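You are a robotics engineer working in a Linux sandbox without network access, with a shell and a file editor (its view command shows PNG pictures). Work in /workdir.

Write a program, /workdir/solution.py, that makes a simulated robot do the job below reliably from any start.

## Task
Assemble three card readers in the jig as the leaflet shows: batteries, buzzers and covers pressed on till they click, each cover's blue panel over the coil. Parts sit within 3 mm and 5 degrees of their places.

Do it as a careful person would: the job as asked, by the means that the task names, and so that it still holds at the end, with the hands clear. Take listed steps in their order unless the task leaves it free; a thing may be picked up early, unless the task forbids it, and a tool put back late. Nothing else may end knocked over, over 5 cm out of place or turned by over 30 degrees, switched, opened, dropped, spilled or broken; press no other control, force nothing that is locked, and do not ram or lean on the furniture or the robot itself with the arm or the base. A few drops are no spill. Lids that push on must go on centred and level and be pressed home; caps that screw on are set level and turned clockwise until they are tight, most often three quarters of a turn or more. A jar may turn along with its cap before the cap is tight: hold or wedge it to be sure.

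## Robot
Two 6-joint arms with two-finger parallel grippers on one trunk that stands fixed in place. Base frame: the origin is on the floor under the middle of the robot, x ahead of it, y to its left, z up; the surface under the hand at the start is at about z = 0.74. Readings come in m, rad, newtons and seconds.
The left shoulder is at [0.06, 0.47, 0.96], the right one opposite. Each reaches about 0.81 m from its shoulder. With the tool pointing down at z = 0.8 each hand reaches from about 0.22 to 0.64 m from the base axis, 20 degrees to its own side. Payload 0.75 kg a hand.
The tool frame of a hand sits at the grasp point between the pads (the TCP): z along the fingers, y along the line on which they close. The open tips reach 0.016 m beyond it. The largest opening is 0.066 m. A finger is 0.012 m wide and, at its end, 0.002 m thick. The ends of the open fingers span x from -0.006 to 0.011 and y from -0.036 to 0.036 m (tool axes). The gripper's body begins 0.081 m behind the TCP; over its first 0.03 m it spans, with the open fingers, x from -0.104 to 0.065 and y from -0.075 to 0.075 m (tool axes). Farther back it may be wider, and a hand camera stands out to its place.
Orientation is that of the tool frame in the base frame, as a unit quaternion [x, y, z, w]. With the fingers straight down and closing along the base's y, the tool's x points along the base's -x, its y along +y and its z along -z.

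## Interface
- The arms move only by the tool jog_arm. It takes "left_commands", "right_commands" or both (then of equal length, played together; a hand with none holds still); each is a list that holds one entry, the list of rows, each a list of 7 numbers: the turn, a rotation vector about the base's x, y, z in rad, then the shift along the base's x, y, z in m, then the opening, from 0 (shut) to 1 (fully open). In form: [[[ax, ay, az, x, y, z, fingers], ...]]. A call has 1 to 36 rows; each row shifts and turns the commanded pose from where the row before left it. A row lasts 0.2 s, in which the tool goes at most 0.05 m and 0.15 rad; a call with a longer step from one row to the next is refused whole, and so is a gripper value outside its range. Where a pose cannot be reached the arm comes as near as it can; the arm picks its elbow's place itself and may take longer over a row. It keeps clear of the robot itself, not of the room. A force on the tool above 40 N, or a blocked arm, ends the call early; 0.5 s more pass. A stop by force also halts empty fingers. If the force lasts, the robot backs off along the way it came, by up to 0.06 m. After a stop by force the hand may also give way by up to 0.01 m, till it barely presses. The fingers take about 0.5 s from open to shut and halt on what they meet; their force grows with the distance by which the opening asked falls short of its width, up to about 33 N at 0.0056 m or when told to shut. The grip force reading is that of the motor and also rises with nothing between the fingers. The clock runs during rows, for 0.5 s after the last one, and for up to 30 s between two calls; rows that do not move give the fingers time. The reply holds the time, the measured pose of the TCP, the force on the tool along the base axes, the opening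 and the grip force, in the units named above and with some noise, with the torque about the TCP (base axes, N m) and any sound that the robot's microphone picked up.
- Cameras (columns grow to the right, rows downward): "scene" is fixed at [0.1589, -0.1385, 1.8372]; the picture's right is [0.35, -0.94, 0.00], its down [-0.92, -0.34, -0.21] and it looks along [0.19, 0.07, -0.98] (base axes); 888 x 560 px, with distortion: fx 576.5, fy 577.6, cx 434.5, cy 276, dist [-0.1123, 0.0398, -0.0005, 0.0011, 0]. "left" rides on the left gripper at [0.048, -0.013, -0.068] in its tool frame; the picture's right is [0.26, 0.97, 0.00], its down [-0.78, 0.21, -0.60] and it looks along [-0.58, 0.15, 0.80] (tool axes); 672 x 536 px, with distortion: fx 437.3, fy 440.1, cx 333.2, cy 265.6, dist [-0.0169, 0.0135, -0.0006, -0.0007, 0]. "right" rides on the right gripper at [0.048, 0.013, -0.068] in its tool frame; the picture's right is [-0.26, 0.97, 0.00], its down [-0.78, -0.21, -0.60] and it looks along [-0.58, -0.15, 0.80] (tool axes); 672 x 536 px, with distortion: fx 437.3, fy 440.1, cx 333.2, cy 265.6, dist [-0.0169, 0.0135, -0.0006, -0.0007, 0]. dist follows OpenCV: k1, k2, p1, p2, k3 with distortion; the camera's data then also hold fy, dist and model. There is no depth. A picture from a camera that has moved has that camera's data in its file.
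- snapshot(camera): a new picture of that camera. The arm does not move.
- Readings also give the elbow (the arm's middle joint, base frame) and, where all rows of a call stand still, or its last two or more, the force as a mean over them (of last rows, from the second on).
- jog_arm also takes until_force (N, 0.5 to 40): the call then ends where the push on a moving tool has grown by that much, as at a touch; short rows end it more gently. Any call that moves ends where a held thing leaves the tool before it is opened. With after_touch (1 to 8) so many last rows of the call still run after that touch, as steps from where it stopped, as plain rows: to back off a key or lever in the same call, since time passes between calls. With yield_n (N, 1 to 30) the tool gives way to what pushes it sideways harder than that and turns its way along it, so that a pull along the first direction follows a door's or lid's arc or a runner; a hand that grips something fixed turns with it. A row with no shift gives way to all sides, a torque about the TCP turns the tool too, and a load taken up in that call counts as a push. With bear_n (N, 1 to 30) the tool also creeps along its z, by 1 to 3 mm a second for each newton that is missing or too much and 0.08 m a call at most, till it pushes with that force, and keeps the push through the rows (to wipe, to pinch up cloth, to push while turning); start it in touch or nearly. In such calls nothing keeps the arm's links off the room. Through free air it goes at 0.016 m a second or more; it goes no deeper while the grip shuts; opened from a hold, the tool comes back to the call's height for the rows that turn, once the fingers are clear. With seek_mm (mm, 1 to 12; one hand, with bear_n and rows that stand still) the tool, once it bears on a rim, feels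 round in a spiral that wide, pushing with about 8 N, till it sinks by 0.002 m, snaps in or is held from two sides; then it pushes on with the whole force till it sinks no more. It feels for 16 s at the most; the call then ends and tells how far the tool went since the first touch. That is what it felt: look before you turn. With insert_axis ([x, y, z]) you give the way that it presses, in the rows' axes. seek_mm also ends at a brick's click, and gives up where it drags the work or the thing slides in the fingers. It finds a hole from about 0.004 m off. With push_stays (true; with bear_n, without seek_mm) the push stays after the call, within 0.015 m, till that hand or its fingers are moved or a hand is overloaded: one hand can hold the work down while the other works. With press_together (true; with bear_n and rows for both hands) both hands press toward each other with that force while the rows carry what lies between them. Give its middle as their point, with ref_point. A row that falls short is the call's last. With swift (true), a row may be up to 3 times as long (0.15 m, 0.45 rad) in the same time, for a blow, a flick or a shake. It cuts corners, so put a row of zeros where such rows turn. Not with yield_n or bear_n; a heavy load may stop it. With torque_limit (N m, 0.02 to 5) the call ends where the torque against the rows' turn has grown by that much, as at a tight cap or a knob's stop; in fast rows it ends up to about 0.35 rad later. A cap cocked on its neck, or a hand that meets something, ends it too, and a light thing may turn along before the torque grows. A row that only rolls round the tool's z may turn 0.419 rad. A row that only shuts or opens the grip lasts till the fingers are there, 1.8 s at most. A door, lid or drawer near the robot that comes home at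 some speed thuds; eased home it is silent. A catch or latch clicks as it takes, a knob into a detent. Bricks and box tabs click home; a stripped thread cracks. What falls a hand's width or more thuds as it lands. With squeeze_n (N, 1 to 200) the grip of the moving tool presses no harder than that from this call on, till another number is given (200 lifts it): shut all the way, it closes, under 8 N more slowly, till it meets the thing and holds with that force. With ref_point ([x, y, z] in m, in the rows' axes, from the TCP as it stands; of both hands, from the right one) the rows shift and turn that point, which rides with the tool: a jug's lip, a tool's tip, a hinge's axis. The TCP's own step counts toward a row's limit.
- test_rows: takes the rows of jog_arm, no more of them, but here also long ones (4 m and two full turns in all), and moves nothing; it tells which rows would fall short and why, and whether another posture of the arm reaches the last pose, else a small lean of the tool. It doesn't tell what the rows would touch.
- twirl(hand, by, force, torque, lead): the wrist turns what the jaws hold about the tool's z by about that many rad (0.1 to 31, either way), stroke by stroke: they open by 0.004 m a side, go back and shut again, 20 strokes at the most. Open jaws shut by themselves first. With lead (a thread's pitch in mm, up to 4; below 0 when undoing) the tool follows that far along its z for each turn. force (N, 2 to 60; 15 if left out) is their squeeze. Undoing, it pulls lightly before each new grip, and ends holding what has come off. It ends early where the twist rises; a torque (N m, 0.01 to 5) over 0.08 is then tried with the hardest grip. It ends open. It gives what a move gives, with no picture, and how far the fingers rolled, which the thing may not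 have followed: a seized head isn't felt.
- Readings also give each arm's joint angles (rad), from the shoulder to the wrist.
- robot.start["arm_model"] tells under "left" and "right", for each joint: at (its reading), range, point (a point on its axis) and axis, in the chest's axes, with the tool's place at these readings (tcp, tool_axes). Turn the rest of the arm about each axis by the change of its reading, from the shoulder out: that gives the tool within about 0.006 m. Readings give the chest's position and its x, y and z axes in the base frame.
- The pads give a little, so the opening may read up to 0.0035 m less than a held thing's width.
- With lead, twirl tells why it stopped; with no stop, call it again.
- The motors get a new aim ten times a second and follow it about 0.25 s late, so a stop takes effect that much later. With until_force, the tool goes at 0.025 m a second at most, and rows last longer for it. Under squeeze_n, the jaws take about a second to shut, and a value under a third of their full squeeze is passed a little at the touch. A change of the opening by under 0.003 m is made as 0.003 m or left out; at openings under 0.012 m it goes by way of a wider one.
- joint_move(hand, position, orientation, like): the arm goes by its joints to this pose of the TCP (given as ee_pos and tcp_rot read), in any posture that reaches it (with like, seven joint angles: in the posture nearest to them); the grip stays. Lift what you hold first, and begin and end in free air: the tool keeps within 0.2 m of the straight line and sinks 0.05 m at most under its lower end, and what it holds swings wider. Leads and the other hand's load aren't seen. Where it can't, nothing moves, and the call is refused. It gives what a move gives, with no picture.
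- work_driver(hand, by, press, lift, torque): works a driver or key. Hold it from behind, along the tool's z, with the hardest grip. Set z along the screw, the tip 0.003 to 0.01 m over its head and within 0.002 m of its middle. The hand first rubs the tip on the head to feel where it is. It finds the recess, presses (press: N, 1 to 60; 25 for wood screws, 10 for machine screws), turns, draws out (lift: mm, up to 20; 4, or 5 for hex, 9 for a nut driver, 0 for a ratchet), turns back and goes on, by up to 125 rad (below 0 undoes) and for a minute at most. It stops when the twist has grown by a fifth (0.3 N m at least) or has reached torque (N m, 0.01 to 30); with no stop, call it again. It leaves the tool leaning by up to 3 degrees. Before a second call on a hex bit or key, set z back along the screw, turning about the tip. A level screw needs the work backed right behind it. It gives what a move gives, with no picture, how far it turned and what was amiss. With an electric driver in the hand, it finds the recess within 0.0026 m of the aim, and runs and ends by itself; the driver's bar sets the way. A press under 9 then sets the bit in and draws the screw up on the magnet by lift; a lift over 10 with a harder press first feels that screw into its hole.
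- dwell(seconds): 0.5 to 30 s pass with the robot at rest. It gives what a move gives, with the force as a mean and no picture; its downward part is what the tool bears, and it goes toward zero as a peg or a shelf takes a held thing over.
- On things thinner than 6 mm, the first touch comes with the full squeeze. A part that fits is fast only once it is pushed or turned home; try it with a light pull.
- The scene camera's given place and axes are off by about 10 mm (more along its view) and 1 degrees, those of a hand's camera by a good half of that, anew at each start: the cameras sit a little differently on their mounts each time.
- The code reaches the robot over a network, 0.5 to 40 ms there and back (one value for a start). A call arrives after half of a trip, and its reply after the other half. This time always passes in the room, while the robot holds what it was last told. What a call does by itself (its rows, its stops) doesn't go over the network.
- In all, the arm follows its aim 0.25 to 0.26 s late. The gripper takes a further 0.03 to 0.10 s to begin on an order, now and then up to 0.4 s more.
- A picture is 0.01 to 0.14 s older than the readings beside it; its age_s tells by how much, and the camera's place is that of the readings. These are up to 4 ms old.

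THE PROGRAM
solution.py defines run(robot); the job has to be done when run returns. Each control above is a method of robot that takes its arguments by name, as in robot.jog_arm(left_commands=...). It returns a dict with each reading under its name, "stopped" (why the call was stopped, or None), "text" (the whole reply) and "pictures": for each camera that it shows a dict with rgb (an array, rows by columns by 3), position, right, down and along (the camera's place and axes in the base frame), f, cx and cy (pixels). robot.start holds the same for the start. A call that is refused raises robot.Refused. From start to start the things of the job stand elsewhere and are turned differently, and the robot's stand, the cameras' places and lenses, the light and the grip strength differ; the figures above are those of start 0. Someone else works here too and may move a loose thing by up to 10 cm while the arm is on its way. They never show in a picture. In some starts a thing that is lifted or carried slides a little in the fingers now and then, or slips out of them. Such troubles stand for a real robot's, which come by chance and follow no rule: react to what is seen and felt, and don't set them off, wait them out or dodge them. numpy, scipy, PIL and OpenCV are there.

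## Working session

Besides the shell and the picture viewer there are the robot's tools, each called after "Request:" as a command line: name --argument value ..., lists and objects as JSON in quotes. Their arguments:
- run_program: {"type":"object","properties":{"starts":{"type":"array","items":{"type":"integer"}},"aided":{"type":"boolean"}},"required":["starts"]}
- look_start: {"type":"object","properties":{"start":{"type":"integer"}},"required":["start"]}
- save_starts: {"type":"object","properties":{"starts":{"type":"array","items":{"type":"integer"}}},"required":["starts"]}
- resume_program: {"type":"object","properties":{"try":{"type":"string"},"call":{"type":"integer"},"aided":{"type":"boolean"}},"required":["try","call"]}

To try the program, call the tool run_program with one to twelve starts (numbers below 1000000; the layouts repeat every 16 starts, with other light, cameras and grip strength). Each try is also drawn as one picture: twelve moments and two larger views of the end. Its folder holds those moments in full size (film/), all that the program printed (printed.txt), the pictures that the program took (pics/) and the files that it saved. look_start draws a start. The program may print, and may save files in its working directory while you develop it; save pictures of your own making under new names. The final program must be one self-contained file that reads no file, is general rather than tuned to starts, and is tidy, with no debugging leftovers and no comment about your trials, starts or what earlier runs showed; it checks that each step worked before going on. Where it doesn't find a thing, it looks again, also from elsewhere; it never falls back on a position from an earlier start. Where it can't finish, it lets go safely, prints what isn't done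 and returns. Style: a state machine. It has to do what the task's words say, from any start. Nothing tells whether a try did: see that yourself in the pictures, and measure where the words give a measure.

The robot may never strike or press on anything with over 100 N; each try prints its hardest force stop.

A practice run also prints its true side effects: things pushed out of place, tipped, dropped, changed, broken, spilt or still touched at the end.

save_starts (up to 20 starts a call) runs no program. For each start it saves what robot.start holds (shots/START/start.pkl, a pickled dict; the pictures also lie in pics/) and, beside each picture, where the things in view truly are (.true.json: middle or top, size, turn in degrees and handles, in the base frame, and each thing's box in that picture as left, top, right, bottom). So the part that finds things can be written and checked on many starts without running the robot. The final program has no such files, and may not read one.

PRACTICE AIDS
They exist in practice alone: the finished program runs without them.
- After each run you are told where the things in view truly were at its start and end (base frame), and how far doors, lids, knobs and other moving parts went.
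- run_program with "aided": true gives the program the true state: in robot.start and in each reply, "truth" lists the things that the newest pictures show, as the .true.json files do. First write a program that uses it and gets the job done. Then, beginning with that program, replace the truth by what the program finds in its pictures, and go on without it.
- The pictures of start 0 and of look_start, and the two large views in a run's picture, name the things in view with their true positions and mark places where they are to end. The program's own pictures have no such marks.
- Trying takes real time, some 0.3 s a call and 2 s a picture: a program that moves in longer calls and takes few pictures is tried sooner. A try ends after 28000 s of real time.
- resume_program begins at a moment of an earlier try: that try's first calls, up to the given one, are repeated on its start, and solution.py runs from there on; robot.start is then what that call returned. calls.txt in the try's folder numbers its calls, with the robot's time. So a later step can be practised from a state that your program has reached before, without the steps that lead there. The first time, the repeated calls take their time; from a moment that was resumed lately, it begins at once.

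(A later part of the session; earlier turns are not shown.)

```bash
cd /workdir && sed -n 420,470p src/k_job.py && cat src/i_world.py
```

```text
        return self.inspect

    def recover(self):
        """Gets the hand into free air, finds out what it holds and takes up the work from there."""
        for arm in self.world.arms:
            if not arm.parked:
                self.planner.setbacks.append((arm, arm.pose))
            if not arm.parked and arm.pose[2, 3] < TABLE_Z + 0.09:
                if not arm.held:
                    arm.open(max(arm.width + 4 * MM, arm.grip * WIDEST))
                arm.in_step = False
                arm.jog([np.r_[0, 0, 0, 0.012 * UP]] * 4)
            if not arm.in_step:
                arm.sync()
        if self.move is None or self.move.arm is None:
            return self.choose
        arm, seat = self.move.arm, self.move.seat
        if arm.held and arm.width > self.move.grasp.width / 2:
            return self.put_aside
        if arm.held:
            self.world.forget(arm.held)
            arm.held = None
        arm.open(WIDEST)
        if seat and seat.part and not seat.done:
            return self.inspect
        self.world.look(arm).review().discover()
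        return self.choose

    def abandon(self):
        """Sets down what a hand still holds, right where it is."""
        for arm in self.world.arms:
            if arm.held:
                arm.sync()
                arm.lower(shifted(arm.pose, (TABLE_Z - arm.held.pose[2, 3]) * UP), TIP, 6 * MM)
                self.let_go(arm.held.pose, STEADY)
        return self.finish()

    def finish(self):
        for arm in self.world.arms:
            self.park(arm)
        return self.report

    def report(self):
        missing = [str(seat) for seat in self.seats if not seat.done]
        print('Not done: ' + ', '.join(missing) if missing else 'All three card readers are assembled.')


def run(robot):
    Job(robot).run()


# ------------------------------------------------------------------- world

READERS = 3
ORDER = ('chassis', 'board', 'battery', 'buzzer', 'cover')
AREA_LOW, AREA_HIGH = np.array([0.17, -0.76]), np.array([0.78, 0.76])
MAP_CELL = 5 * MM
FOAM_HEIGHT = 11 * MM
CLOSE = 0.19
PLAIN = 0.1
LEAFLET_FOUND = 20 * MM
SYMMETRY = {'jig': 1, 'chassis': 1, 'board': 1, 'battery': 2, 'buzzer': 24, 'cover': 1}
ANYWHERE = spread_of((1000, 1000, 1.5), (0.2, 0.2, 60))
LYING = spread_of((40, 40, 0.3), (0.2, 0.2, 30))
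FALLEN = spread_of(20, 20)
NUDGED = spread_of((5, 5, 0.1), (0.1, 0.1, 6))
STEADY = spread_of(0.5, 0.5)
GRIPPED = spread_of((1, 0.4, 1), (1, 2, 1))
SLIPPED = spread_of((3, 0.4, 3), (1, 5, 1))


def between_fingers(hold, spread):
    """The covariance, in a held part's own frame, of a spread given at the fingertips in the tool's axes."""
    rates = adjoint(inv(hold) @ frame(TIP))
    return rates @ variance(spread) @ rates.T


def on_bench(pose, spread):
    """The covariance, in a lying part's own frame, of a spread given in level axes."""
    rates = adjoint(frame(rotation=pose[:3, :3].T))
    return rates @ variance(spread) @ rates.T


def lookalikes(kind, fallen):
    """The poses in which a part may lie, in the frame of a guess at it."""
    turns = [(0, 0, 0)] + [(0, 0, 180)] * (kind in ('chassis', 'board'))
    if fallen and kind == 'battery':
        turns += [(0, 90, 0), (90, 0, 0), (90, 0, 60), (90, 0, 120)]
    if fallen and kind == 'buzzer':
        turns += [(0, 90, yaw) for yaw in range(0, 180, 30)]
    turns = Rotation.from_euler('xyz', turns, degrees=True).as_matrix()
    return [SHAPES[kind].resting(turn) if turn[2, 2] < 0.5 else frame(rotation=turn) for turn in turns]


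class World:
    """What the robot knows: its arms, the things that it has seen, and where the bench is bare."""

    def __init__(self, robot):
        self.robot, self.belief = robot, Belief()
        self.arms = [Arm(robot, name, self.belief) for name in ('left', 'right')]
        self.cells = np.dstack(np.meshgrid(*(np.arange(a, b, MAP_CELL) for a, b in zip(AREA_LOW, AREA_HIGH))))
        self.jig = Thing(self.belief, 'jig', frame([*(AREA_LOW + AREA_HIGH) / 2, TABLE_Z]), ANYWHERE)
        self.leaflet = Thing(self.belief, 'leaflet', self.behind_jig(), ANYWHERE)
        self.things, self.lost, self.oriented = [self.jig, self.leaflet], [], False
        self.bare, self.unseen = np.zeros(self.cells.shape[:2], bool), np.zeros(self.cells.shape[:2])

    def start_anew(self):
        """Forgets what lies on the bench, and what was learnt of the jig's place and of the arms' errors."""
        for thing in [thing for thing in self.things if thing.loose]:
            self.forget(thing)
        for arm in self.arms:
            arm.forget_errors()
        self.jig.put(frame([*self.jig.pose[:2, 3], TABLE_Z], rot_z(-90 * DEG)), ANYWHERE)
        self.guess_leaflet()
        self.lost, self.bare[:], self.unseen[:] = [], False, np.abs(self.cells[..., 0] - 0.47) < 0.27

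    def bench(self):
        """The corners of the area in which the parts lie."""
        middle = self.jig.pose[1, 3]
        return np.maximum(AREA_LOW, [0, middle - 0.57]), np.minimum(AREA_HIGH, [1, middle + 0.57])

    def within(self, low, high):
        return ((self.cells > low) & (self.cells < high)).all(-1)

    def clarity(self, eye, stride=1):
        """How likely a part on each cell of the map is to be found from here."""
        distances = np.hypot(norm(self.cells[::stride, ::stride] - eye[:2]), eye[2] - TABLE_Z)
        return np.clip((0.56 - distances) / 0.2, 0, 0.9)

    def loose(self, kind):
        return [thing for thing in self.things if thing.kind == kind and thing.loose]

    def missing(self):
        return [kind for kind in ORDER if sum(thing.kind == kind for thing in self.things) < READERS]

    def places_lost(self, kind):
        """Where the parts of a kind that are missing were last."""
        return [place[:2] for lost, place in self.lost if lost == kind and kind in self.missing()]

    def behind_jig(self, shift=0.0):
        """The pose of the leaflet if it stands so far to the right of the jig's middle."""
        return levelled(self.jig.pose) @ frame([shift, 0.165, TABLE_Z - self.jig.pose[2, 3]])

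    def guess_leaflet(self):
        self.leaflet.put(self.behind_jig(), spread_of((35, 14, 0.5), (0.7, 0.2, 3)))

    def leaflet_shifts(self):
        """How far to the right the leaflet may stand, given where the bench has shown bare."""
        x, y, _ = carry(inv(self.behind_jig()), np.insert(self.cells[self.bare], 2, TABLE_Z, axis=1)).T
        shifts = np.arange(-0.14, 0.141, 0.004)
        covered = (np.abs(x[np.abs(y + 0.025) < 0.015] - shifts[:, None]) < SHAPES['leaflet'].high[0]).sum(1)
        return shifts[covered < covered.min() + 12]

    def wonder(self, place, radius):
        """Makes the bench round a place worth a look."""
        self.unseen[norm(self.cells - place[:2]) < radius] = 0.06 / radius ** 2

    def forget(self, thing):
        """Drops a thing that is not where it was."""
        self.wonder(thing.middle, 0.12)
        self.bare[norm(self.cells - thing.middle[:2]) < 0.12] = False
        self.lost.append((thing.kind, thing.middle))
        self.things.remove(thing)
        self.belief.forget(thing)

    def double_of(self, kind, middle, but=None):
        return any(thing is not but and thing.kind == kind and norm(thing.middle - middle) < 8 * MM
                   for thing in self.things)

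    def tidy(self):
        """Drops the things that were found twice, and the notes on lost ones that have turned up."""
        for thing in self.things[::-1]:
            if thing.loose and self.double_of(thing.kind, thing.middle, thing):
                self.things.remove(thing)
                self.belief.forget(thing)
        self.lost = [(kind, place) for kind, place in self.lost if kind in self.missing()]

    def overlaps(self, kind, pose):
        """Whether a part at this pose would take up much of the room of a thing that is known."""
        shape = SHAPES[kind]
        for thing in self.things:
            if isinstance(thing.parent, Arm) or thing is self.leaflet:
                continue
            between = inv(thing.pose) @ pose
            for a, b, way in ((shape, thing.shape, between), (thing.shape, shape, inv(between))):
                points = carry(way, a.middle + (a.high - a.low) * np.c_[rect(-0.3, 0.3, -0.3, 0.3), np.zeros(4)])
                inside = (points > b.low - [0, 0, 0.02]) & (points < b.high + [0, 0, 0.005])
                if inside.all(1).any():
                    return True
        return False

    def look(self, arm):
        if arm.still < 2:
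            arm.jog([], rest=2 - arm.still)
        return Sight(self, arm, self.robot.snapshot(camera=arm.name)['pictures'][arm.name])


class Sight:
    """One picture of a hand's camera, and what it adds to the belief."""

    def __init__(self, world, arm, picture):
        self.world, self.belief, self.arm, self.view = world, world.belief, arm, View(picture)
        self.features = colour_features(self.view.rgb)
        arm.bench_colour = bench_colour(self.features, arm.bench_colour)
        self.view.chances = colour_chances(self.features, arm.bench_colour)
        self.fingers = fingers_shape(arm.width + (1.5 * MM if arm.held else 0))
        if not arm.calibrated and arm.width > 0.06:
            fit = fit_fingers(self.view, self.fingers, inv(arm.camera.value))
            if fit.quality > 0.6:
                self.belief.fuse([(arm.camera, -adjoint(arm.camera.value))], fit.information, fit.pull,
                                 spread_of(0.25, 0.25))
                arm.calibrated = True
        self.view.pose = arm.camera.pose
        self.seen = set()

    def in_camera(self, pose):
        return inv(self.arm.camera.pose) @ pose

    def shows(self, thing):
        x, y, z = carry(inv(self.arm.camera.pose), thing.middle)
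        reach = 1.3 * thing.shape.radius
        return z + reach > 0.02 and abs(x) < 0.8 * z + reach and abs(y) < 0.63 * z + reach

    def scene(self, thing):
        """The fingers and the things that may hide this one or lie behind it."""
        eye = self.arm.camera.pose[:3, 3]

        def cone(other):
            distance = norm(other.middle - eye)
            return (other.middle - eye) / distance, np.arcsin(min(other.shape.radius / distance, 1))

        way, angle = cone(thing)
        scene = [(self.fingers, inv(self.arm.camera.value))]
        for other in self.world.things:
            other_way, other_angle = cone(other)
            if other is not thing and np.arccos(min(way @ other_way, 1)) < angle + other_angle:
                scene.append((other.shape, self.in_camera(other.pose)))
        return scene

    def rates(self, thing):
        pose = thing.pose
        return thing.links(pose) + [(member, -block) for member, block in self.arm.camera.links(pose)]

    def fit(self, thing, spread=STEADY):
        """Fits a thing's shape where it is believed to be, allowing for this much more than the belief's doubt."""
        prior = self.belief.doubt(self.rates(thing)) + variance(spread) + variance(STEADY)
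        return fit_shape(self.view, thing.shape, self.scene(thing), self.in_camera(thing.pose), prior)

    def accept(self, thing, fit):
        floor = SHAPE_ERROR * (15 if thing.kind == 'leaflet' else 1)
        self.belief.fuse(self.rates(thing), fit.information, fit.pull, floor)
        self.view.pose = self.arm.camera.pose
        self.seen.add(thing)

    def colours(self, thing, pose=None):
        return colour_check(self.view, thing.shape, self.scene(thing),
                            self.in_camera(thing.pose) if pose is None else pose)

    def measure(self, thing, spread=None, margin=0.03):
        """Sharpens the belief with a thing that shows where it should or, within `spread`, where it has got to."""
        fit = self.fit(thing)
        if spread is not None and fit and (fit.quality < 0.72 or fit.surprise > 9):
            wider = self.fit(thing, spread)
            if wider.merit > max(fit.merit + margin, 0.55):
                self.belief.loosen(thing, spread)
                fit = wider
        if fit is None or fit.merit < 0.44 or self.colours(thing, fit.pose)[1] < 0.25:
            return False
        self.accept(thing, fit)
        return True

    def check_hold(self):
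        """Measures the held part anew, unless it looks as it did when it was last measured. False if that fails."""
        arm, part = self.arm, self.arm.held
        light = np.log(cv2.GaussianBlur(self.view.rgb.sum(2, dtype=np.float32), (0, 0), 1.5) + 20)
        slopes, slipped = np.dstack(np.gradient(light)), between_fingers(part.value, SLIPPED)
        if arm.hold_picture:
            mask, before = arm.hold_picture
            if unit(before.ravel()) @ unit(slopes[mask].ravel()) > 0.6:
                return True
            self.belief.loosen(part, slipped)
        if not self.measure(part, slipped * (6 if arm.hold_picture else 1), margin=0.1):
            return self.colours(part)[1] > (0.8 if arm.hold_picture else 0.5)
        mask = fill_shape(np.zeros(light.shape, np.uint8), part.shape, self.in_camera(part.pose), self.view.pixels)
        mask = cv2.erode(mask, np.ones((9, 9), np.uint8)) * self.unhidden([]) > 0
        arm.hold_picture = mask, slopes[mask]
        return True

    def review(self, centre=None, radius=1.0):
        """Measures the things around a place, and forgets the loose ones that are plainly not there."""
        eye = self.arm.camera.pose[:3, 3]
        for thing in sorted(self.world.things, key=lambda t: (t.loose, -t.shape.radius / norm(t.middle - eye))):
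            far = centre is not None and norm((thing.middle - centre)[:2]) > radius + min(thing.shape.radius, 0.06)
            if far or thing in self.seen or isinstance(thing.parent, Arm) or not self.shows(thing):
                continue
            if thing is self.world.leaflet and thing.doubt > LEAFLET_FOUND:
                continue
            if thing.loose:
                self.belief.loosen(thing, on_bench(thing.pose, 0.04 * NUDGED))
            if self.colours(thing)[0] < (0.2 if thing.kind in ORDER else 0.03):
                continue
            if self.measure(thing, on_bench(thing.pose, NUDGED) if thing.loose else None):
                self.check_top(thing)
            elif thing.loose:
                share, agreement = self.colours(thing)
                if share > 0.6 and (agreement < 0.3 or norm(thing.middle - eye) < CLOSE):
                    self.world.forget(thing)
        return self

    def mottle(self, part, pose):
        """How much fine pattern shows on the top of a part at this pose; NaN if that face is not in plain view."""
        pose, reach = self.in_camera(pose), np.outer(part.shape.high[:2], np.linspace(-0.5, 0.5, 17))
        points = carry(pose, np.stack(np.meshgrid(*reach, part.shape.high[2]), -1).reshape(-1, 3))
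        pixels, hidden = self.view.pixels(points), first_hits(self.scene(part), unit(points))[0] < norm(points) - MM
        if hidden.any() or not self.view.inside(pixels).all() or unit(points.mean(0)) @ pose[:3, 2] > -0.3:
            return np.nan
        columns, rows = np.round(pixels).astype(int).T
        patch = self.features[rows, columns].reshape(17, 17, 3)
        return np.percentile(norm(patch - cv2.blur(patch, (9, 9))), 93)

    def check_top(self, part):
        """Only its print or its dot tells the top of a small part from its underside."""
        if part.loose and part.kind in SMALL and norm(part.middle - self.view.pose[:3, 3]) < CLOSE:
            over = part.pose @ part.shape.turned(rot_y(np.pi))
            if self.mottle(part, part.pose) < PLAIN or self.mottle(part, over) > 2 * PLAIN:
                part.fallen |= not part.tumbled
                part.put(over, spread_of(2, 3))

    def unhidden(self, things):
        """A mask of the picture without the fingers and these things."""
        mask = fill_shape(np.zeros(self.view.rgb.shape[:2], np.uint8), self.fingers, inv(self.arm.camera.value),
                          self.view.pixels)
        for thing in things:
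            if self.shows(thing):
                fill_shape(mask, thing.shape, self.in_camera(thing.pose), self.view.pixels)
        return 1 - cv2.dilate(mask, np.ones((7, 7), np.uint8)).astype(np.float32)

    def find_jig(self):
        """Finds the jig by its colours, however far off the belief is. False unless most of it shows."""
        jig, self.view.clear = self.world.jig, self.unhidden([])
        poses = candidates(self.view, 'jig', AREA_LOW, AREA_HIGH, frame([0, 0, TABLE_Z]), ('table',), 0.15)
        if not poses:
            return False
        plain = colour_check(self.view, jig.shape, self.scene(jig)[:1], self.in_camera(poses[0]))[0] > 0.6
        information = np.diag(spread_of((8, 8, 99), (99, 99, 4)) ** -2) * (1 if plain else 0.02)
        self.belief.fuse(self.rates(jig), information, information @ six_of(inv(jig.pose) @ poses[0]))
        self.world.guess_leaflet()
        self.view.pose = self.arm.camera.pose
        if plain and not self.measure(jig):
            raise Trouble('the jig is not where its colours show')
        return plain

    def discover(self, centre=None, radius=0.42):
        """Finds things that are not known yet around a place, and notes where the bench is bare."""
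        world = self.world
        centre = self.view.pose[:3, 3] if centre is None else centre
        for kind in SMALL:
            self.discover_fallen(kind)
        self.view.clear = self.unhidden([self.arm.held] if self.arm.held else [])
        low, high = np.clip([centre[:2] - radius, centre[:2] + radius], *world.bench())
        for kind in ('cover', 'chassis', 'board', 'battery', 'buzzer'):
            rest = frame([0, 0, TABLE_Z + FOAM_HEIGHT * (kind == 'board')])
            grounds = ('black', 'table') if kind == 'board' else ('table',)
            for pose in candidates(self.view, kind, low, high, rest, grounds, 0.22):
                if not world.overlaps(kind, pose):
                    self.examine_lying(kind, pose)
        plan = Plan(self.view, AREA_LOW, AREA_HIGH, TABLE_Z, MAP_CELL)
        clear = world.clarity(self.view.pose[:3, 3]) * world.within(*world.bench())
        world.bare |= (plan.chance(['table']) > 0) & (clear > 0.3)
        shown = cv2.erode(plan.shown.astype(np.uint8), np.ones((7, 7), np.uint8))
        world.unseen *= 1 - clear * shown * world.within(low, high)
        for kind in ('cover', 'chassis', 'board'):
            self.discover_fallen(kind)
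        return self

    def discover_fallen(self, kind):
        """Finds a lost part that may lie askew, and on top of other things."""
        world, places = self.world, np.array(self.world.places_lost(kind))
        if len(places) == 0:
            return None
        low, high = np.clip([places.min(0) - 0.15, places.max(0) + 0.15], *world.bench())
        self.view.clear = self.unhidden([thing for thing in world.things
                                         if thing is self.arm.held or thing.kind == kind and kind in SMALL])
        poses = candidates(self.view, kind, low, high, frame([0, 0, TABLE_Z + 0.018]), (), 0.2)
        return next(filter(None, (self.examine_fallen(kind, pose) for pose in poses[:6])), None)

    def reconsider(self, part):
        """Finds a fallen part anew from close by, where its sides look less alike. Returns the better guess, if any."""
        guess = self.fit(part, spread_of(4, 10))
        self.world.forget(part)
        found = self.review(part.middle, 0.1).discover_fallen(part.kind)
        if guess and (found is None or guess.merit > self.fit(found).merit):
            if found:
                self.world.forget(found)
            found = self.examine(part.kind, self.view.pose @ guess.pose, FALLEN, variance(STEADY))
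            if found:
                self.check_top(found)
        return found

    def examine_fallen(self, kind, pose):
        """Moves a guess along the line of sight till it rests on what lies there, and examines it."""
        shape, scene = SHAPES[kind], [(thing.shape, self.in_camera(thing.pose)) for thing in self.world.things]
        foot = np.stack(np.meshgrid(*np.outer(shape.high[:2], np.linspace(-0.8, 0.8, 12)), 0), -1).reshape(-1, 3)
        rays = unit(carry(self.in_camera(pose), foot))
        heights = carry(self.view.pose, rays * np.minimum(first_hits(scene, rays)[0], 9)[:, None])[:, 2]
        ray = carry(pose, shape.middle) - self.view.pose[:3, 3]
        ray /= min(ray[2], -0.01)
        pose = shifted(pose, (np.clip(np.percentile(heights, 85), TABLE_Z, TABLE_Z + 0.05) - pose[2, 3]) * ray)
        uneven = np.clip(np.ptp(np.maximum(heights, TABLE_Z)) / 0.01, 0.2 if kind in SMALL else 1, 1)
        along = np.r_[8 * MM * uneven * ray @ pose[:3, :3], 0, 0, 0]
        near = spread_of((4, 4, 4 * uneven), (11 * uneven, 11 * uneven, 11))
        part = self.examine(kind, pose, FALLEN, variance(near) + np.outer(along, along), True)
        if part:
            part.fallen = True
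            self.check_top(part)
        return part

    def examine_lying(self, kind, pose):
        if kind in SMALL and self.world.places_lost(kind):
            return self.examine_fallen(kind, pose)
        lying = LYING + spread_of((0, 0, 7 * (kind == 'board')), 0)
        sideways = 2 + 10 * norm(pose[:3, 3] - self.view.pose[:3, 3])
        return self.examine(kind, pose, lying, variance(np.minimum(lying, spread_of((sideways, sideways, 7), 6))))

    def examine(self, kind, pose, spread, near, fallen=False):
        """Keeps and returns a guess at a thing if the picture's edges bear it out within the covariance `near`."""
        trials, level = [], np.outer(*[[0, 0, 1, 1, 1, 0]] * 2)
        for turn in lookalikes(kind, fallen):
            thing, rates = Thing(self.belief, kind, pose @ turn, spread), adjoint(inv(turn))
            prior = rates @ near @ rates.T + self.belief.doubt(self.rates(thing)[1:]) * level + variance(STEADY)
            fit = fit_shape(self.view, thing.shape, self.scene(thing), self.in_camera(thing.pose), prior)
            if fit and fit.merit > 0.6:
                share, agreement = self.colours(thing, fit.pose)
                middle = carry(self.view.pose @ fit.pose, thing.shape.middle)
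                sunk = fallen and thing.shape.heights(self.view.pose @ fit.pose).min() < TABLE_Z - 6 * MM
                if share > 0.4 and agreement > 0.45 and not sunk and not self.world.double_of(kind, middle):
                    trials.append((fit.merit - 15 * carry(turn, thing.shape.middle)[2], thing.value, fit))
            self.belief.forget(thing)
        if not trials:
            return None
        _, pose, fit = max(trials, key=lambda trial: trial[0])
        thing = Thing(self.belief, kind, pose, spread)
        self.accept(thing, fit)
        self.world.things.append(thing)
        return thing
```

```bash
cd /workdir && cat src/j_plan.py
```

```text
# ---------------------------------------------------------------- planning

HOVER = 35 * MM
JIG_TO_WALL = 0.238
STAGING_COST, RESCUE_COST, DRAGGING_COST = 6.0, 20.0, 25.0
ROOMY, TIGHT = 1.5 * MM, 0.5 * MM

# Where a part is gripped, in mm: (yaw of the hand, width) pairs, places along it, lowest tip, rolls in degrees.
GRIPS = {
    'chassis': (((90, 54), (270, 54)), (0, -20, 20), 1.4, (0, -5, 5)),
    'board': (((90, 42), (270, 42)), (-3, -7, 2), 0.3, (0,)),
    'battery': (((90, 18), (0, 32)), (0,), 7.0, (0, -10, 10)),
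    'buzzer': (((0, 16),), (0,), 7.0, (0,)),
    'cover': (((90, 54), (270, 54)), (0, -20, 20), 6.0, (0, -6, 6, -12, 12)),
}
AWKWARD_GRIPS = {
    'chassis': (((90, 54), (270, 54)), (0, -15, 15, -30, 30, -42, 42), 3.0, (0, -10, 10)),
    'board': (((90, 42), (270, 42), (0, 56), (180, 56)), (-3, -12, -21, 5), 1.2, (0, -10, 10, -20, 20)),
    'battery': (((90, 18), (0, 32)), (0, -4, 4), 7.0, (0, -10, 10)),
    'buzzer': (((0, 16),), (0,), 7.0, (0, -10, 10)),
    'cover': (((90, 54), (270, 54)), (0, -15, 15, -30, 30, -42, 42), 11.0, (0, -10, 10)),
}
PRESS_POINTS = {'chassis': (0, 10, 11.9), 'board': (0, -4, 4.4), 'battery': (0, 0, 14), 'buzzer': (0, 0, 14),
                'cover': (0, 0, 21)}


def rim_points(outline, z, spacing):
    """Points round a polygon at a height, all in mm, as metres."""
    runs = [np.linspace(a, b, int(norm(b - a) / spacing) + 2)[:-1] for a, b in zip(outline, np.roll(outline, -1, 0))]
    points = np.vstack(runs)
    return np.c_[points, np.full(len(points), z)] * MM


def finger_points(opening):
    half = np.vstack([rim_points(finger_section(opening / MM, back), 16 - back, 3 + back / 4)
                      for back in (0, 2, 4, 7, 10, 14, 19, 25, 32, 40, 50, 62)])
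    return np.vstack([half, half * [1, -1, 1]])


BODY_POINTS = np.vstack([rim_points(rect(-30, 65, -75, 75), -81, 10), rim_points(rect(-102, -30, -25, 25), -95, 10),
                         rim_points(rect(-111, 65, -25, 25), -117, 12), rim_points(rect(-45, 65, -75, 75), -125, 15),
                         rim_points(circle(0, 0, 55, 12), -200, 40)])
HAND_CORNERS = np.vstack([rim_points(rect(-2, 9, -35, 35), 16, 99), BODY_POINTS])
HAND_CORNERS = HAND_CORNERS[ConvexHull(HAND_CORNERS).vertices]


def hull_points(shape):
    outline = rect(shape.low[0], shape.high[0], shape.low[1], shape.high[1]) / MM
    return np.vstack([rim_points(outline, z / MM, 8) for z in (shape.low[2], shape.high[2])])


def view_cost(tools):
    """Leaning hands and grazing views are both worse."""
    lean = np.arccos(np.clip(-tools[..., 2, 2], -1, 1))
    slant = np.arccos(np.clip(0.47 * tools[..., 2, 0] - 0.88 * tools[..., 2, 2], -1, 1))
    return (lean / (35 * DEG)) ** 2 + (np.maximum(slant - 45 * DEG, 0) / (18 * DEG)) ** 2


class Grasp:
    """The tool's pose in a part's frame as the fingers close, and once the part has settled between them."""

    def __init__(self, yaw, pitch, roll, width, along, lowest):
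        def placed(rotation):
            pose = frame(rotation=rotation)
            tips = carry(pose, finger_points(width))[:, 2].min()
            place = along * np.abs([np.cos(yaw), np.sin(yaw)])
            return frame(np.r_[place - carry(pose, TIP - 2 * MM * UP)[:2], lowest - tips], rotation)

        self.pose, self.held, self.width = placed(hand_down(yaw, pitch, roll)), placed(hand_down(yaw, pitch)), width
        self.oddness = (roll / (5 * DEG)) ** 2 + (along / 0.016) ** 2 + 0.3 * (width < 0.02)
        self.cost = view_cost(self.held) + self.oddness


def grasps_of(sides, places, lowest, rolls):
    return [Grasp(yaw * DEG, pitch * DEG, roll * DEG, width * MM, along * MM, lowest * MM)
            for yaw, width in sides for pitch in range(-40, 51, 5) for roll in rolls for along in places]


def tilts_of(kind):
    """Level and slightly tilted poses in which a part can be let go in its seat, each with its cost."""
    tilts = [(0.0, np.eye(4))]
    for turn in np.array([[2, 0, 0], [4, 0, 0], [0, 3, 0], [0, 6, 0]]) * DEG:
        lift = np.abs(turn) @ SHAPES[kind].high[[1, 0, 2]]
        if lift < 2.3 * MM:
            tilts += [(1.5 + 0.8 * (lift / MM) ** 2, frame(lift * UP, spin(way * turn))) for way in (1, -1)]
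    return sorted(tilts, key=lambda tilt: tilt[0])


def rests_of(kind, axis):
    """Poses in which a part can be let go on the bench, turned about one of its axes, each with its cost."""
    angles = (0, 12, -12, 24, -24, 90, -90, 102, -102, 114, -114, 180) if kind in SMALL else (0,)
    return [(12 * round(abs(angle) / 90) + (wrap(angle, 90) / 17) ** 2, SHAPES[kind].resting(spin(angle * DEG * axis)))
            for angle in angles]


def lookouts_of(arm):
    """Poses high over the near half of the bench."""
    poses = [frame([x, y * arm.side, z], hand_down(yaw * DEG, pitch * DEG))
             for x in (0.22, 0.29, 0.36, 0.43) for y in np.arange(0.06, 0.6, 0.1)
             for z, pitch in ((1.0, -24), (0.95, -12), (0.95, 0), (0.95, 12)) for yaw in (-60, 0, 60)]
    return [pose for pose in poses if arm.reaches(pose, -0.1) and carry(pose, BODY_POINTS)[:, 0].max() < 0.55]


class Move:
    """Takes a part to a seat or, with none, to a spot on the bench; with no grasp, by dragging it.

    `rest` is the part's pose on the spot, `lie` its pose in the seat as it is let go."""

    def __init__(self, cost, arm, part, grasp=None, turn=None, seat=None, spot=None, rest=np.eye(4)):
        self.cost, self.arm, self.part, self.grasp, self.turn = cost, arm, part, grasp, turn
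        self.seat, self.spot, self.rest, self.lie = seat, spot, rest, None

    @property
    def tool(self):
        return self.part.pose @ self.turn @ self.grasp.pose


class Planner:
    def __init__(self, world):
        self.world = world
        self.grasps = {kind: grasps_of(*grips) for kind, grips in GRIPS.items()}
        self.turns = {kind: np.array([frame(rotation=rot_z(2 * np.pi * k / count)) for k in range(count)])
                      for kind, count in SYMMETRY.items()}
        self.tilts = {kind: tilts_of(kind) for kind in GRIPS}
        self.fingers, self.setbacks = {}, []
        self.lookouts = [(arm, pose) for arm in world.arms for pose in lookouts_of(arm)]

    def room(self, points):
        """How far each point is from the robot's platform, the bases of its arms and the wall behind the bench."""
        x, y, z = np.moveaxis(points, -1, 0)
        platform = np.maximum(x - 0.18, z - 0.835)
        bases = np.maximum(np.hypot(x - 0.06, np.abs(y) - 0.47) - 0.13, z - 1)
        wall = JIG_TO_WALL - carry(inv(levelled(self.world.jig.pose)), points)[..., 1]
        return np.minimum(np.minimum(platform, bases), wall)

    def gap(self, points, skip=()):
        """The least distance of some points from the known things, up to 2 cm."""
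        gap, low, high = 0.02, points.min(0), points.max(0)
        for thing in self.world.things:
            if thing not in skip and not isinstance(thing.parent, Arm):
                pose = thing.pose
                middle = carry(pose, thing.shape.middle)
                margin = 0.006 + min(thing.doubt, 0.03) if thing.kind == 'leaflet' else 0
                if norm(middle - np.clip(middle, low, high)) < thing.shape.radius + 0.02 + margin:
                    gap = min(gap, thing.shape.distance(carry(inv(pose), points), 0.02 + margin) - margin)
        return gap

    def finger_gap(self, tool, opening, skip=()):
        key = round(opening / MM)
        if key not in self.fingers:
            self.fingers[key] = finger_points(key * MM)
        return self.gap(carry(tool, self.fingers[key]), skip)

    def body_gap(self, tool, skip=()):
        points = carry(tool, BODY_POINTS)
        return min(self.gap(points, skip), points[:, 2].min() - TABLE_Z)

    def opening(self, tool, width, skip, margin=ROOMY):
        """The widest useful opening at which the hand fits round a part on the bench, or None."""
        if self.body_gap(tool, skip) < 6 * MM or self.room(carry(tool, HAND_CORNERS)).min() < 8 * MM:
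            return None
        for spare in (12, 8, 5):
            opening = min(width + spare * MM, WIDEST)
            gap = self.finger_gap(tool, opening, skip)
            if gap > ROOMY:
                break
        return opening if gap > margin else None

    def grip_opening(self, tool, width, part, margin=ROOMY):
        """The same for a hand that is to come straight down round a part, which may lie askew."""
        tips = carry(tool, TIP + np.outer([-1, 1], [0, width / 2 + 6 * MM, 0]))
        fits = tips[:, 2].min() > TABLE_Z - 2 * MM and abs(tool[2, 1]) < np.sin(25 * DEG)
        return self.opening(tool, width, [part], margin) if fits else None

    def fits_seat(self, tool, width, skip, margin=0.4 * MM):
        return self.body_gap(tool, skip) > 3.6 * MM + margin and all(
            self.finger_gap(tool, width + spare, skip) > margin for spare in (0, 4 * MM))

    def release_opening(self, arm, width):
        """How far the fingers can open from the part that they hold."""
        openings = [min(width + spare * MM, WIDEST) for spare in (12, 8, 6)]
        return next((opening for opening in openings if self.finger_gap(arm.pose, opening) > MM), width + 4 * MM)

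    def strain(self, arm, tools):
        """How near the arm is to its limits, or to where it had trouble, at these poses; infinite where it cannot work."""
        joints, above = arm.solve(tools), tools.copy()
        above[..., 2, 3] += HOVER
        room = self.room(HAND_CORNERS @ tools[..., :3, :3].swapaxes(-1, -2) + tools[..., None, :3, 3]).min(-1)
        excess = [3 * (joints[..., 1] - 1.1), 0.9 - joints[..., 2], joints[..., 2] - 2.35, 0.6 - joints[..., 4],
                  joints[..., 4] - 1.9, np.abs(joints[..., 5]) - 2.6, 20 * (0.035 - room)]
        strain = ((np.maximum(excess, 0) / 0.25) ** 2).sum(0)
        for pose in [pose for hand, pose in self.setbacks if hand is arm]:
            turned = 3 - (tools[..., :3, :3] * pose[:3, :3]).sum((-1, -2))
            strain = strain + 1.5 * np.exp(-(norm(tools[..., :2, 3] - pose[:2, 3]) / 0.04) ** 2 - turned / 0.07)
        return np.where(arm.reaches(tools) & arm.reaches(above) & (room > 0.012), strain, np.inf)

    def options(self, arm, kind, pose, held, fits):
        """For each grasp the cost and the best of the part's like turns, with the part at this pose."""
        grasps, turns = self.grasps[kind], self.turns[kind]
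        tools = pose @ turns[:, None] @ np.array([grasp.held if held else grasp.pose for grasp in grasps])
        strains = self.strain(arm, tools)
        costs, best = np.full(len(grasps), np.inf), np.zeros(len(grasps), int)
        for g in np.flatnonzero(np.isfinite(strains).any(0)):
            for t in np.argsort(strains[:, g]):
                if np.isfinite(strains[t, g]) and fits(tools[t, g], grasps[g].width):
                    costs[g], best[g] = strains[t, g], t
                    break
        return costs, best

    def spots(self, part):
        """Poses for a part on the bench as [place, yaw], how cramped each is, and where each small part is in the way."""
        world = self.world
        free = world.bare.astype(np.uint8)
        movable = [thing for thing in world.things if thing.loose and thing.kind in ('battery', 'buzzer')] + [part]
        for thing in sorted(world.things, key=lambda thing: thing not in movable):
            covered = fill_shape(np.zeros_like(free), thing.shape, thing.pose,
                                 lambda points: (points[:, :2] - AREA_LOW) / MAP_CELL)
            if thing not in movable:
                free[covered > 0] = 0
            elif thing.pose[2, 3] < TABLE_Z + 2 * MM:
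                free[cv2.dilate(covered, np.ones((5, 5), np.uint8)) > 0] = 1
        room = cv2.distanceTransform(np.pad(free, 1), cv2.DIST_L2, 5)[1:-1, 1:-1] * MAP_CELL
        half = part.shape.high[:2]
        places = world.cells[::2, ::2][room[::2, ::2] > half[0] + 0.01]
        poses = np.array([frame([0, 0, TABLE_Z], rot_z(yaw)) for yaw in np.arange(24) * 15 * DEG])
        poses = np.repeat(poses[None], len(places), 0)
        poses[..., :2, 3] = places[:, None]
        outline = rim_points(rect(*np.outer(half / MM, [-1, 1]).ravel()), 0, 12)
        points = poses[..., None, :2, 3] + outline[:, :2] @ poses[..., :2, :2].swapaxes(-1, -2)
        cells = np.clip(np.round((points - AREA_LOW) / MAP_CELL).astype(int), 0, np.array(room.shape[::-1]) - 1)
        room, blocked = room[cells[..., 1], cells[..., 0]].min(-1), {}
        for thing in movable:
            if thing is not part:
                local = ((thing.middle[:2] - poses[..., :2, 3])[..., None, :] @ poses[..., :2, :2])[..., 0, :]
                gap = norm(np.maximum(np.abs(local) - half, 0)) - norm(thing.shape.high[:2])
                blocked[thing] = gap < 0.008
                room = np.where(blocked[thing], room, np.minimum(room, gap + 0.006))
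        return poses, np.where(room > 0.011, (np.maximum(0.028 - room, 0) / 0.012) ** 2, np.inf), blocked

    def via_spots(self, kind, poses, usable, ends):
        """The cheapest grasp between each spot and one end of a journey: its cost, arm and number."""
        grasps, count = self.grasps[kind], SYMMETRY[kind]
        best = np.full(usable.shape + (3,), np.inf)
        for a, (arm, costs) in enumerate(zip(self.world.arms, ends)):
            near = usable & (norm(poses[..., :3, 3] - arm.kinematics.shoulder) < 0.8)
            leans = {}
            for g in np.argsort(costs)[:np.isfinite(costs).sum()]:
                leans.setdefault(tuple(np.round(grasps[g].held[:3, :3].ravel(), 3)), g)
            for g in leans.values():
                cost = np.full(usable.shape, np.inf)
                cost[near] = costs[g] + self.strain(arm, poses[near] @ grasps[g].held)
                cost = np.tile(cost.reshape(len(cost), count, -1).min(1), count)
                better = cost < best[..., 0]
                best[better] = np.c_[cost[better], np.tile([a, g], (better.sum(), 1))]
        return best

    def picks(self, part):
        return [self.options(arm, part.kind, part.pose, False,
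                             lambda *hand: not part.tumbled and self.grip_opening(*hand, part))
                for arm in self.world.arms]

    def drops(self, seat, parts):
        """For each arm and each grasp the cost of putting a part into a seat."""
        own = np.array([grasp.cost for grasp in self.grasps[seat.kind]])
        costs = np.full((len(self.world.arms), len(own)), np.inf)
        for cost, tilt in self.tilts[seat.kind]:
            if costs.min() > 2 * cost:
                costs = np.minimum(costs, [cost + own + self.options(
                    arm, seat.kind, seat.pose @ tilt, True, lambda *hand: self.fits_seat(*hand, parts))[0]
                    for arm in self.world.arms])
        return costs

    def next_move(self, parts, seats):
        """The cheapest way to bring one of these parts to one of these seats, or nearer to it."""
        kind, arms = parts[0].kind, self.world.arms
        grasps, turns = self.grasps[kind], self.turns[kind]
        picks = {part: self.picks(part) for part in parts}
        drops = {seat: self.drops(seat, parts) for seat in seats}
        moves = []
        for part in parts:
            for seat in seats:
                for arm, (costs, best), drop in zip(arms, picks[part], drops[seat]):
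                    g = np.argmin(costs + drop)
                    moves.append(Move(costs[g] + drop[g] + 2 * part.failures, arm, part, grasps[g], turns[best[g]], seat))
        if min(move.cost for move in moves) > STAGING_COST:
            for part in parts:
                moves += self.to_bench(part, picks[part], np.min(list(drops.values()), 0))
        if min(move.cost for move in moves) == np.inf:
            for part in parts:
                moves += self.to_bench(part, picks[part], liking=self.liking_for_the_middle)
        if min(move.cost for move in moves) > DRAGGING_COST:
            for part in parts:
                if np.min([costs for costs, _ in picks[part]]) > STAGING_COST or not part.level:
                    moves += self.rescues(part) + (self.drags(part) if part.level else [])
        move = min(moves, key=lambda move: move.cost)
        return move if np.isfinite(move.cost) else None

    def liking_for_the_middle(self, part, places):
        distances = norm(places - [0.33, 0])
        return np.where(distances < norm(part.middle[:2] - [0.33, 0]) - 0.05, 10 * distances, np.inf)

    def to_bench(self, part, picks, drops=None, liking=None):
        """A move to a spot from which one of `drops` follows, or to one that is liked; a list of one move or none.

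        If a small part lies on the best spot, the move is the one that puts that part aside."""
        kind, arms, grasps = part.kind, self.world.arms, self.grasps[part.kind]
        poses, total, blocked = self.spots(part)
        total += sum(blocked.values()) * (1e3 if liking else STAGING_COST) + STAGING_COST + 2 * part.failures
        if liking:
            total += liking(part, poses[..., :2, 3])
        if not (total < 1e3).any():
            return []
        own = np.array([grasp.cost for grasp in grasps])
        legs = [self.via_spots(kind, poses, total < 1e3, [costs + 0.6 * own for costs, _ in picks])]
        if drops is not None:
            legs.append(self.via_spots(kind, poses, np.isfinite(legs[0][..., 0]), drops))
        total += sum(leg[..., 0] for leg in legs)
        for index in zip(*np.unravel_index(np.argsort(total, axis=None)[:600], total.shape)):
            if total[index] > 1e3:
                break
            spot, blockers = poses[index], [thing for thing, mask in blocked.items() if mask[index]]
            hands = [leg[index][1:].astype(int) for leg in legs]
            if any(self.best_tool(arms[a], kind, spot, grasps[g].held,
                                  lambda tool: self.opening(tool, grasps[g].width, [part] + blockers)) is None
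                   for a, g in hands):
                continue
            if not blockers:
                a, g = hands[0]
                return [Move(total[index], arms[a], part, grasps[g], self.turns[kind][picks[a][1][g]], spot=spot)]
            moves = self.to_bench(blockers[0], self.picks(blockers[0]), liking=lambda thing, places: np.where(
                norm(places - spot[:2, 3]) > 0.13, 8 * norm(places - thing.middle[:2]), np.inf))
            for move in moves:
                move.cost = total[index]
            return moves
        return []

    def awkward_picks(self, arm, part, grasps):
        """The best way to grip a part that lies anyhow for each slant of the hand on it: cost, grasp and turn."""
        tumbles = [[part.shape.turned(spin(quarter * np.pi / 2 * grasp.held[:3, 1])) for grasp in grasps]
                   for quarter in range(4 if part.kind in SMALL else 1)]
        turns = self.turns[part.kind][:, None, None] @ np.array(tumbles)
        tools = part.pose @ turns @ np.array([grasp.pose for grasp in grasps])
        costs = self.strain(arm, tools) + view_cost(tools) + [0.3 * grasp.oddness for grasp in grasps]
        costs += (np.maximum(np.abs(tools[..., 2, 1]) - np.sin(13 * DEG), 0) / 0.08) ** 2
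        picks = {}
        for t, q, g in zip(*np.unravel_index(np.argsort(costs, axis=None)[:(costs < 30).sum()], costs.shape)):
            slant, grasp = (q, *np.round(grasps[g].held[:3, :3].ravel(), 3)), grasps[g]
            if slant not in picks and self.grip_opening(tools[t, q, g], grasp.width, part, TIGHT):
                tight = self.grip_opening(tools[t, q, g], grasp.width, part) is None
                picks[slant] = costs[t, q, g] + 3 * tight, grasp, turns[t, q, g]
        return picks.values()

    def rescues(self, part):
        """A move that lays an awkward part on open bench, upright or nearer to it; a list of one move or none."""
        poses, cramped, blocked = self.spots(part)
        cramped += 1e3 * sum(blocked.values()) + 5 * norm(poses[..., :2, 3] - [0.35, 0]) + 2 * part.failures
        some = RANDOM.permutation(np.flatnonzero(cramped < 1e3))[:1500]
        poses, cramped, grasps = poses.reshape(-1, 4, 4)[some], cramped.ravel()[some], grasps_of(*AWKWARD_GRIPS[part.kind])
        ways = [(cost + more + view_cost(rest @ turn @ grasp.held), arm, grasp, turn, rest)
                for arm in self.world.arms for cost, grasp, turn in self.awkward_picks(arm, part, grasps)
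                for more, rest in rests_of(part.kind, (turn @ grasp.held)[:3, 1])]
        moves, least = [], 60.0
        for cost, arm, grasp, turn, rest in sorted(ways, key=lambda way: way[0]):
            if cost < least:
                tools = poses @ rest @ turn @ grasp.held
                costs = cost + cramped + self.strain(arm, tools) + (1 + poses[:, 0, :3] @ rest[:3, 2])
                for k in np.argsort(costs)[:min((costs < least).sum(), 20)]:
                    if self.opening(shifted(tools[k], -5 * MM * UP), grasp.width, [part]):
                        moves, least = [Move(RESCUE_COST + costs[k], arm, part, grasp, turn, None, poses[k], rest)], costs[k]
                        break
        return moves

    def drags(self, part):
        """A move that drags a part over the bench to where it is easier to grip; a list of one move or none."""
        poses, total, blocked = self.spots(part)
        shifts = (poses[..., :3, 3] - part.pose[:3, 3]) * [1, 1, 0]
        usable = (poses[..., :3, 0] @ part.pose[:3, 0] > np.cos(8 * DEG)) & (np.abs(norm(shifts) - 0.065) < 0.035)
        own = np.array([grasp.cost for grasp in self.grasps[part.kind]])
        total += self.via_spots(part.kind, poses, usable, [own, own])[..., 0] + 20 * norm(shifts)
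        total[~usable | (sum(blocked.values()) > 0)] = np.inf
        hull, tools = carry(part.pose, hull_points(part.shape)), [self.press_tool(arm, part)[0] for arm in self.world.arms]
        for index in zip(*np.unravel_index(np.argsort(total, axis=None)[:np.isfinite(total).sum()], total.shape)):
            way = np.linspace(0, shifts[index], 5)[1:]
            if self.gap(np.vstack(hull + way[:, None]), [part]) < min(5 * MM, self.gap(hull, [part])):
                continue
            for arm, tool in zip(self.world.arms, tools):
                if tool is not None and all(np.isfinite(self.strain(arm, shifted(tool, shift)))
                                            and self.body_gap(shifted(tool, shift)) > 6 * MM for shift in way):
                    return [Move(DRAGGING_COST + total[index], arm, part, spot=poses[index])]
        return []

    def best_tool(self, arm, kind, pose, hold, fits):
        """The tool's best pose, among a part's like turns, for the part at a pose with the tool at `hold` in it."""
        tools = pose @ self.turns[kind] @ hold
        strains = self.strain(arm, tools) + 0.02 * norm(arm.solve(tools) - arm.joints) + 20 * tools[:, 2, 1] ** 2
        return next((tools[k] for k in np.argsort(strains) if np.isfinite(strains[k]) and fits(tools[k])), None)

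    def seat_tool(self, arm, seat, hold, width, skip=()):
        """The tool's pose that brings a part to its seat, a little tilted if need be."""
        best, least = None, np.inf
        for cost, tilt in self.tilts[seat.kind]:
            tool = None if cost > least else self.best_tool(arm, seat.kind, seat.pose @ tilt, hold,
                                                            lambda tool: self.fits_seat(tool, width, skip, -0.4 * MM))
            if tool is not None and cost + self.strain(arm, tool) < least:
                best, least = tool, cost + self.strain(arm, tool)
        return best

    def spot_for(self, arm, width, rest):
        """A spot on the bench where an arm can put down what it holds."""
        part = arm.held
        poses, costs, blocked = self.spots(part)
        tools = poses @ rest @ inv(part.value)
        costs += self.strain(arm, tools) + 5 * norm(poses[..., :2, 3] - part.middle[:2]) + 1e3 * sum(blocked.values())
        for index in zip(*np.unravel_index(np.argsort(costs, axis=None)[:600], costs.shape)):
            if costs[index] < 1e3 and self.opening(tools[index], width, [part]):
                return poses[index]
        return None

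    def press_tool(self, arm, part):
        """The tool's pose with the shut fingertips on a part, leaning along the arm, and the point that touches."""
        top = carry(part.pose, np.array(PRESS_POINTS[part.kind]) * MM)
        way, tips = top - arm.kinematics.shoulder, rim_points(rect(-1.5, 8.5, -1.6, 1.6), 16, 1)
        options = []
        for pitch in np.arange(0, 61, 5) * DEG:
            for twist in np.arange(-150, 151, 30) * DEG:
                rotation = hand_down(np.arctan2(way[1], way[0]), pitch) @ rot_z(twist)
                heights = tips @ rotation[2]
                point = tips[heights < heights.min() + 0.3 * MM].mean(0)
                tool = frame(top - rotation @ point, rotation)
                cost = 2 * self.strain(arm, tool) + (pitch / (25 * DEG)) ** 2 + 0.3 * abs(twist - arm.joints[5])
                options.append((cost, tool, point))
        for cost, tool, point in sorted(options, key=lambda option: option[0]):
            if np.isfinite(cost) and self.body_gap(tool) > 8 * MM and self.finger_gap(tool, 0, [part]) > 2 * MM:
                return tool, point
        return None, None

    def arm_for(self, part):
        """The arm that reaches the top of a part with the least strain, or None."""
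        tools = {arm: self.press_tool(arm, part)[0] for arm in self.world.arms}
        arms = [arm for arm, tool in tools.items() if tool is not None]
        return min(arms, key=lambda arm: self.strain(arm, tools[arm]), default=None)

    def lookout(self, arms, weights):
        """One of these arms and a pose, not used before, from which the most shows of the map's weighted cells."""
        world, windows = self.world, {}
        rays = np.dstack([*np.meshgrid(np.arange(-20, 21) / 25, np.arange(-16, 17) / 25), np.ones((33, 41))])
        for arm in arms:
            owners = first_hits([(fingers_shape(WIDEST), inv(arm.camera.value))], rays.reshape(-1, 3))[3]
            window = (owners.reshape(33, 41) < 0) & (np.abs(rays) < [0.75, 0.59, 2]).all(-1)
            windows[arm] = cv2.erode(window.astype(np.uint8), np.ones((3, 3), np.uint8))
        weights = (weights * world.within(*world.bench()))[::4, ::4]
        points = np.dstack([world.cells[::4, ::4], np.full(weights.shape, TABLE_Z)])

        def gain(arm, pose):
            camera = pose @ arm.camera.value
            seen = carry(inv(camera), points)
            cells = np.clip(np.round(25 * seen[..., :2] / np.maximum(seen[..., 2:], 0.01)) + [20, 16], 0, [40, 32])
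            shown = windows[arm][cells[..., 1].astype(int), cells[..., 0].astype(int)]
            return (weights * shown * world.clarity(camera[:3, 3], 4)).sum() * (0.6 if arm.parked else 1)

        return self.lookouts.pop(int(np.argmax([gain(arm, pose) if arm in arms else -1 for arm, pose in self.lookouts])))

    def route(self, arm, goal):
        """Joint angles through which an arm reaches a pose, well clear of everything."""
        load = carry(arm.held.value, hull_points(arm.held.shape)) if arm.held else np.zeros((0, 3))
        hand = np.vstack([BODY_POINTS, finger_points(max(arm.width, arm.grip * WIDEST))[::3], load])

        def clearance(joints):
            points = carry(arm.tool(joints), hand)
            return min(self.gap(points), points[:, 2].min() - TABLE_Z - 0.02, self.room(points).min() - 0.005)

        def drawn_in(pose, height, back):
            inward = unit(np.r_[arm.kinematics.shoulder[:2] - pose[:2, 3], 0])
            return shifted(pose, back * inward + max(height - pose[2, 3], 0) * UP)

        start, end = arm.pose, arm.solve(goal)
        needed, routes = min(0.016, clearance(arm.joints), clearance(end)) - 0.002, []
        for rise, back in ((None, 0), (0, 0), (0.025, 0), (0.05, 0.02), (0.07, 0.08), (0.1, 0.16)):
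            height = min(max(start[2, 3], goal[2, 3]), 0.85) + (rise or 0)
            vias = [] if rise is None else [drawn_in(pose, height, back) for pose in (start, goal)]
            knots = [arm.joints] + [np.clip(arm.solve(via), JOINT_LOW, JOINT_HIGH) for via in vias] + [end]
            path = np.vstack([np.linspace(a, b, int(np.abs(b - a).max() / 0.06) + 3) for a, b in zip(knots, knots[1:])])
            routes.append((min(map(clearance, path)), knots[1:]))
            if routes[-1][0] >= needed:
                break
        return max(routes, key=lambda route: route[0])[1]
```

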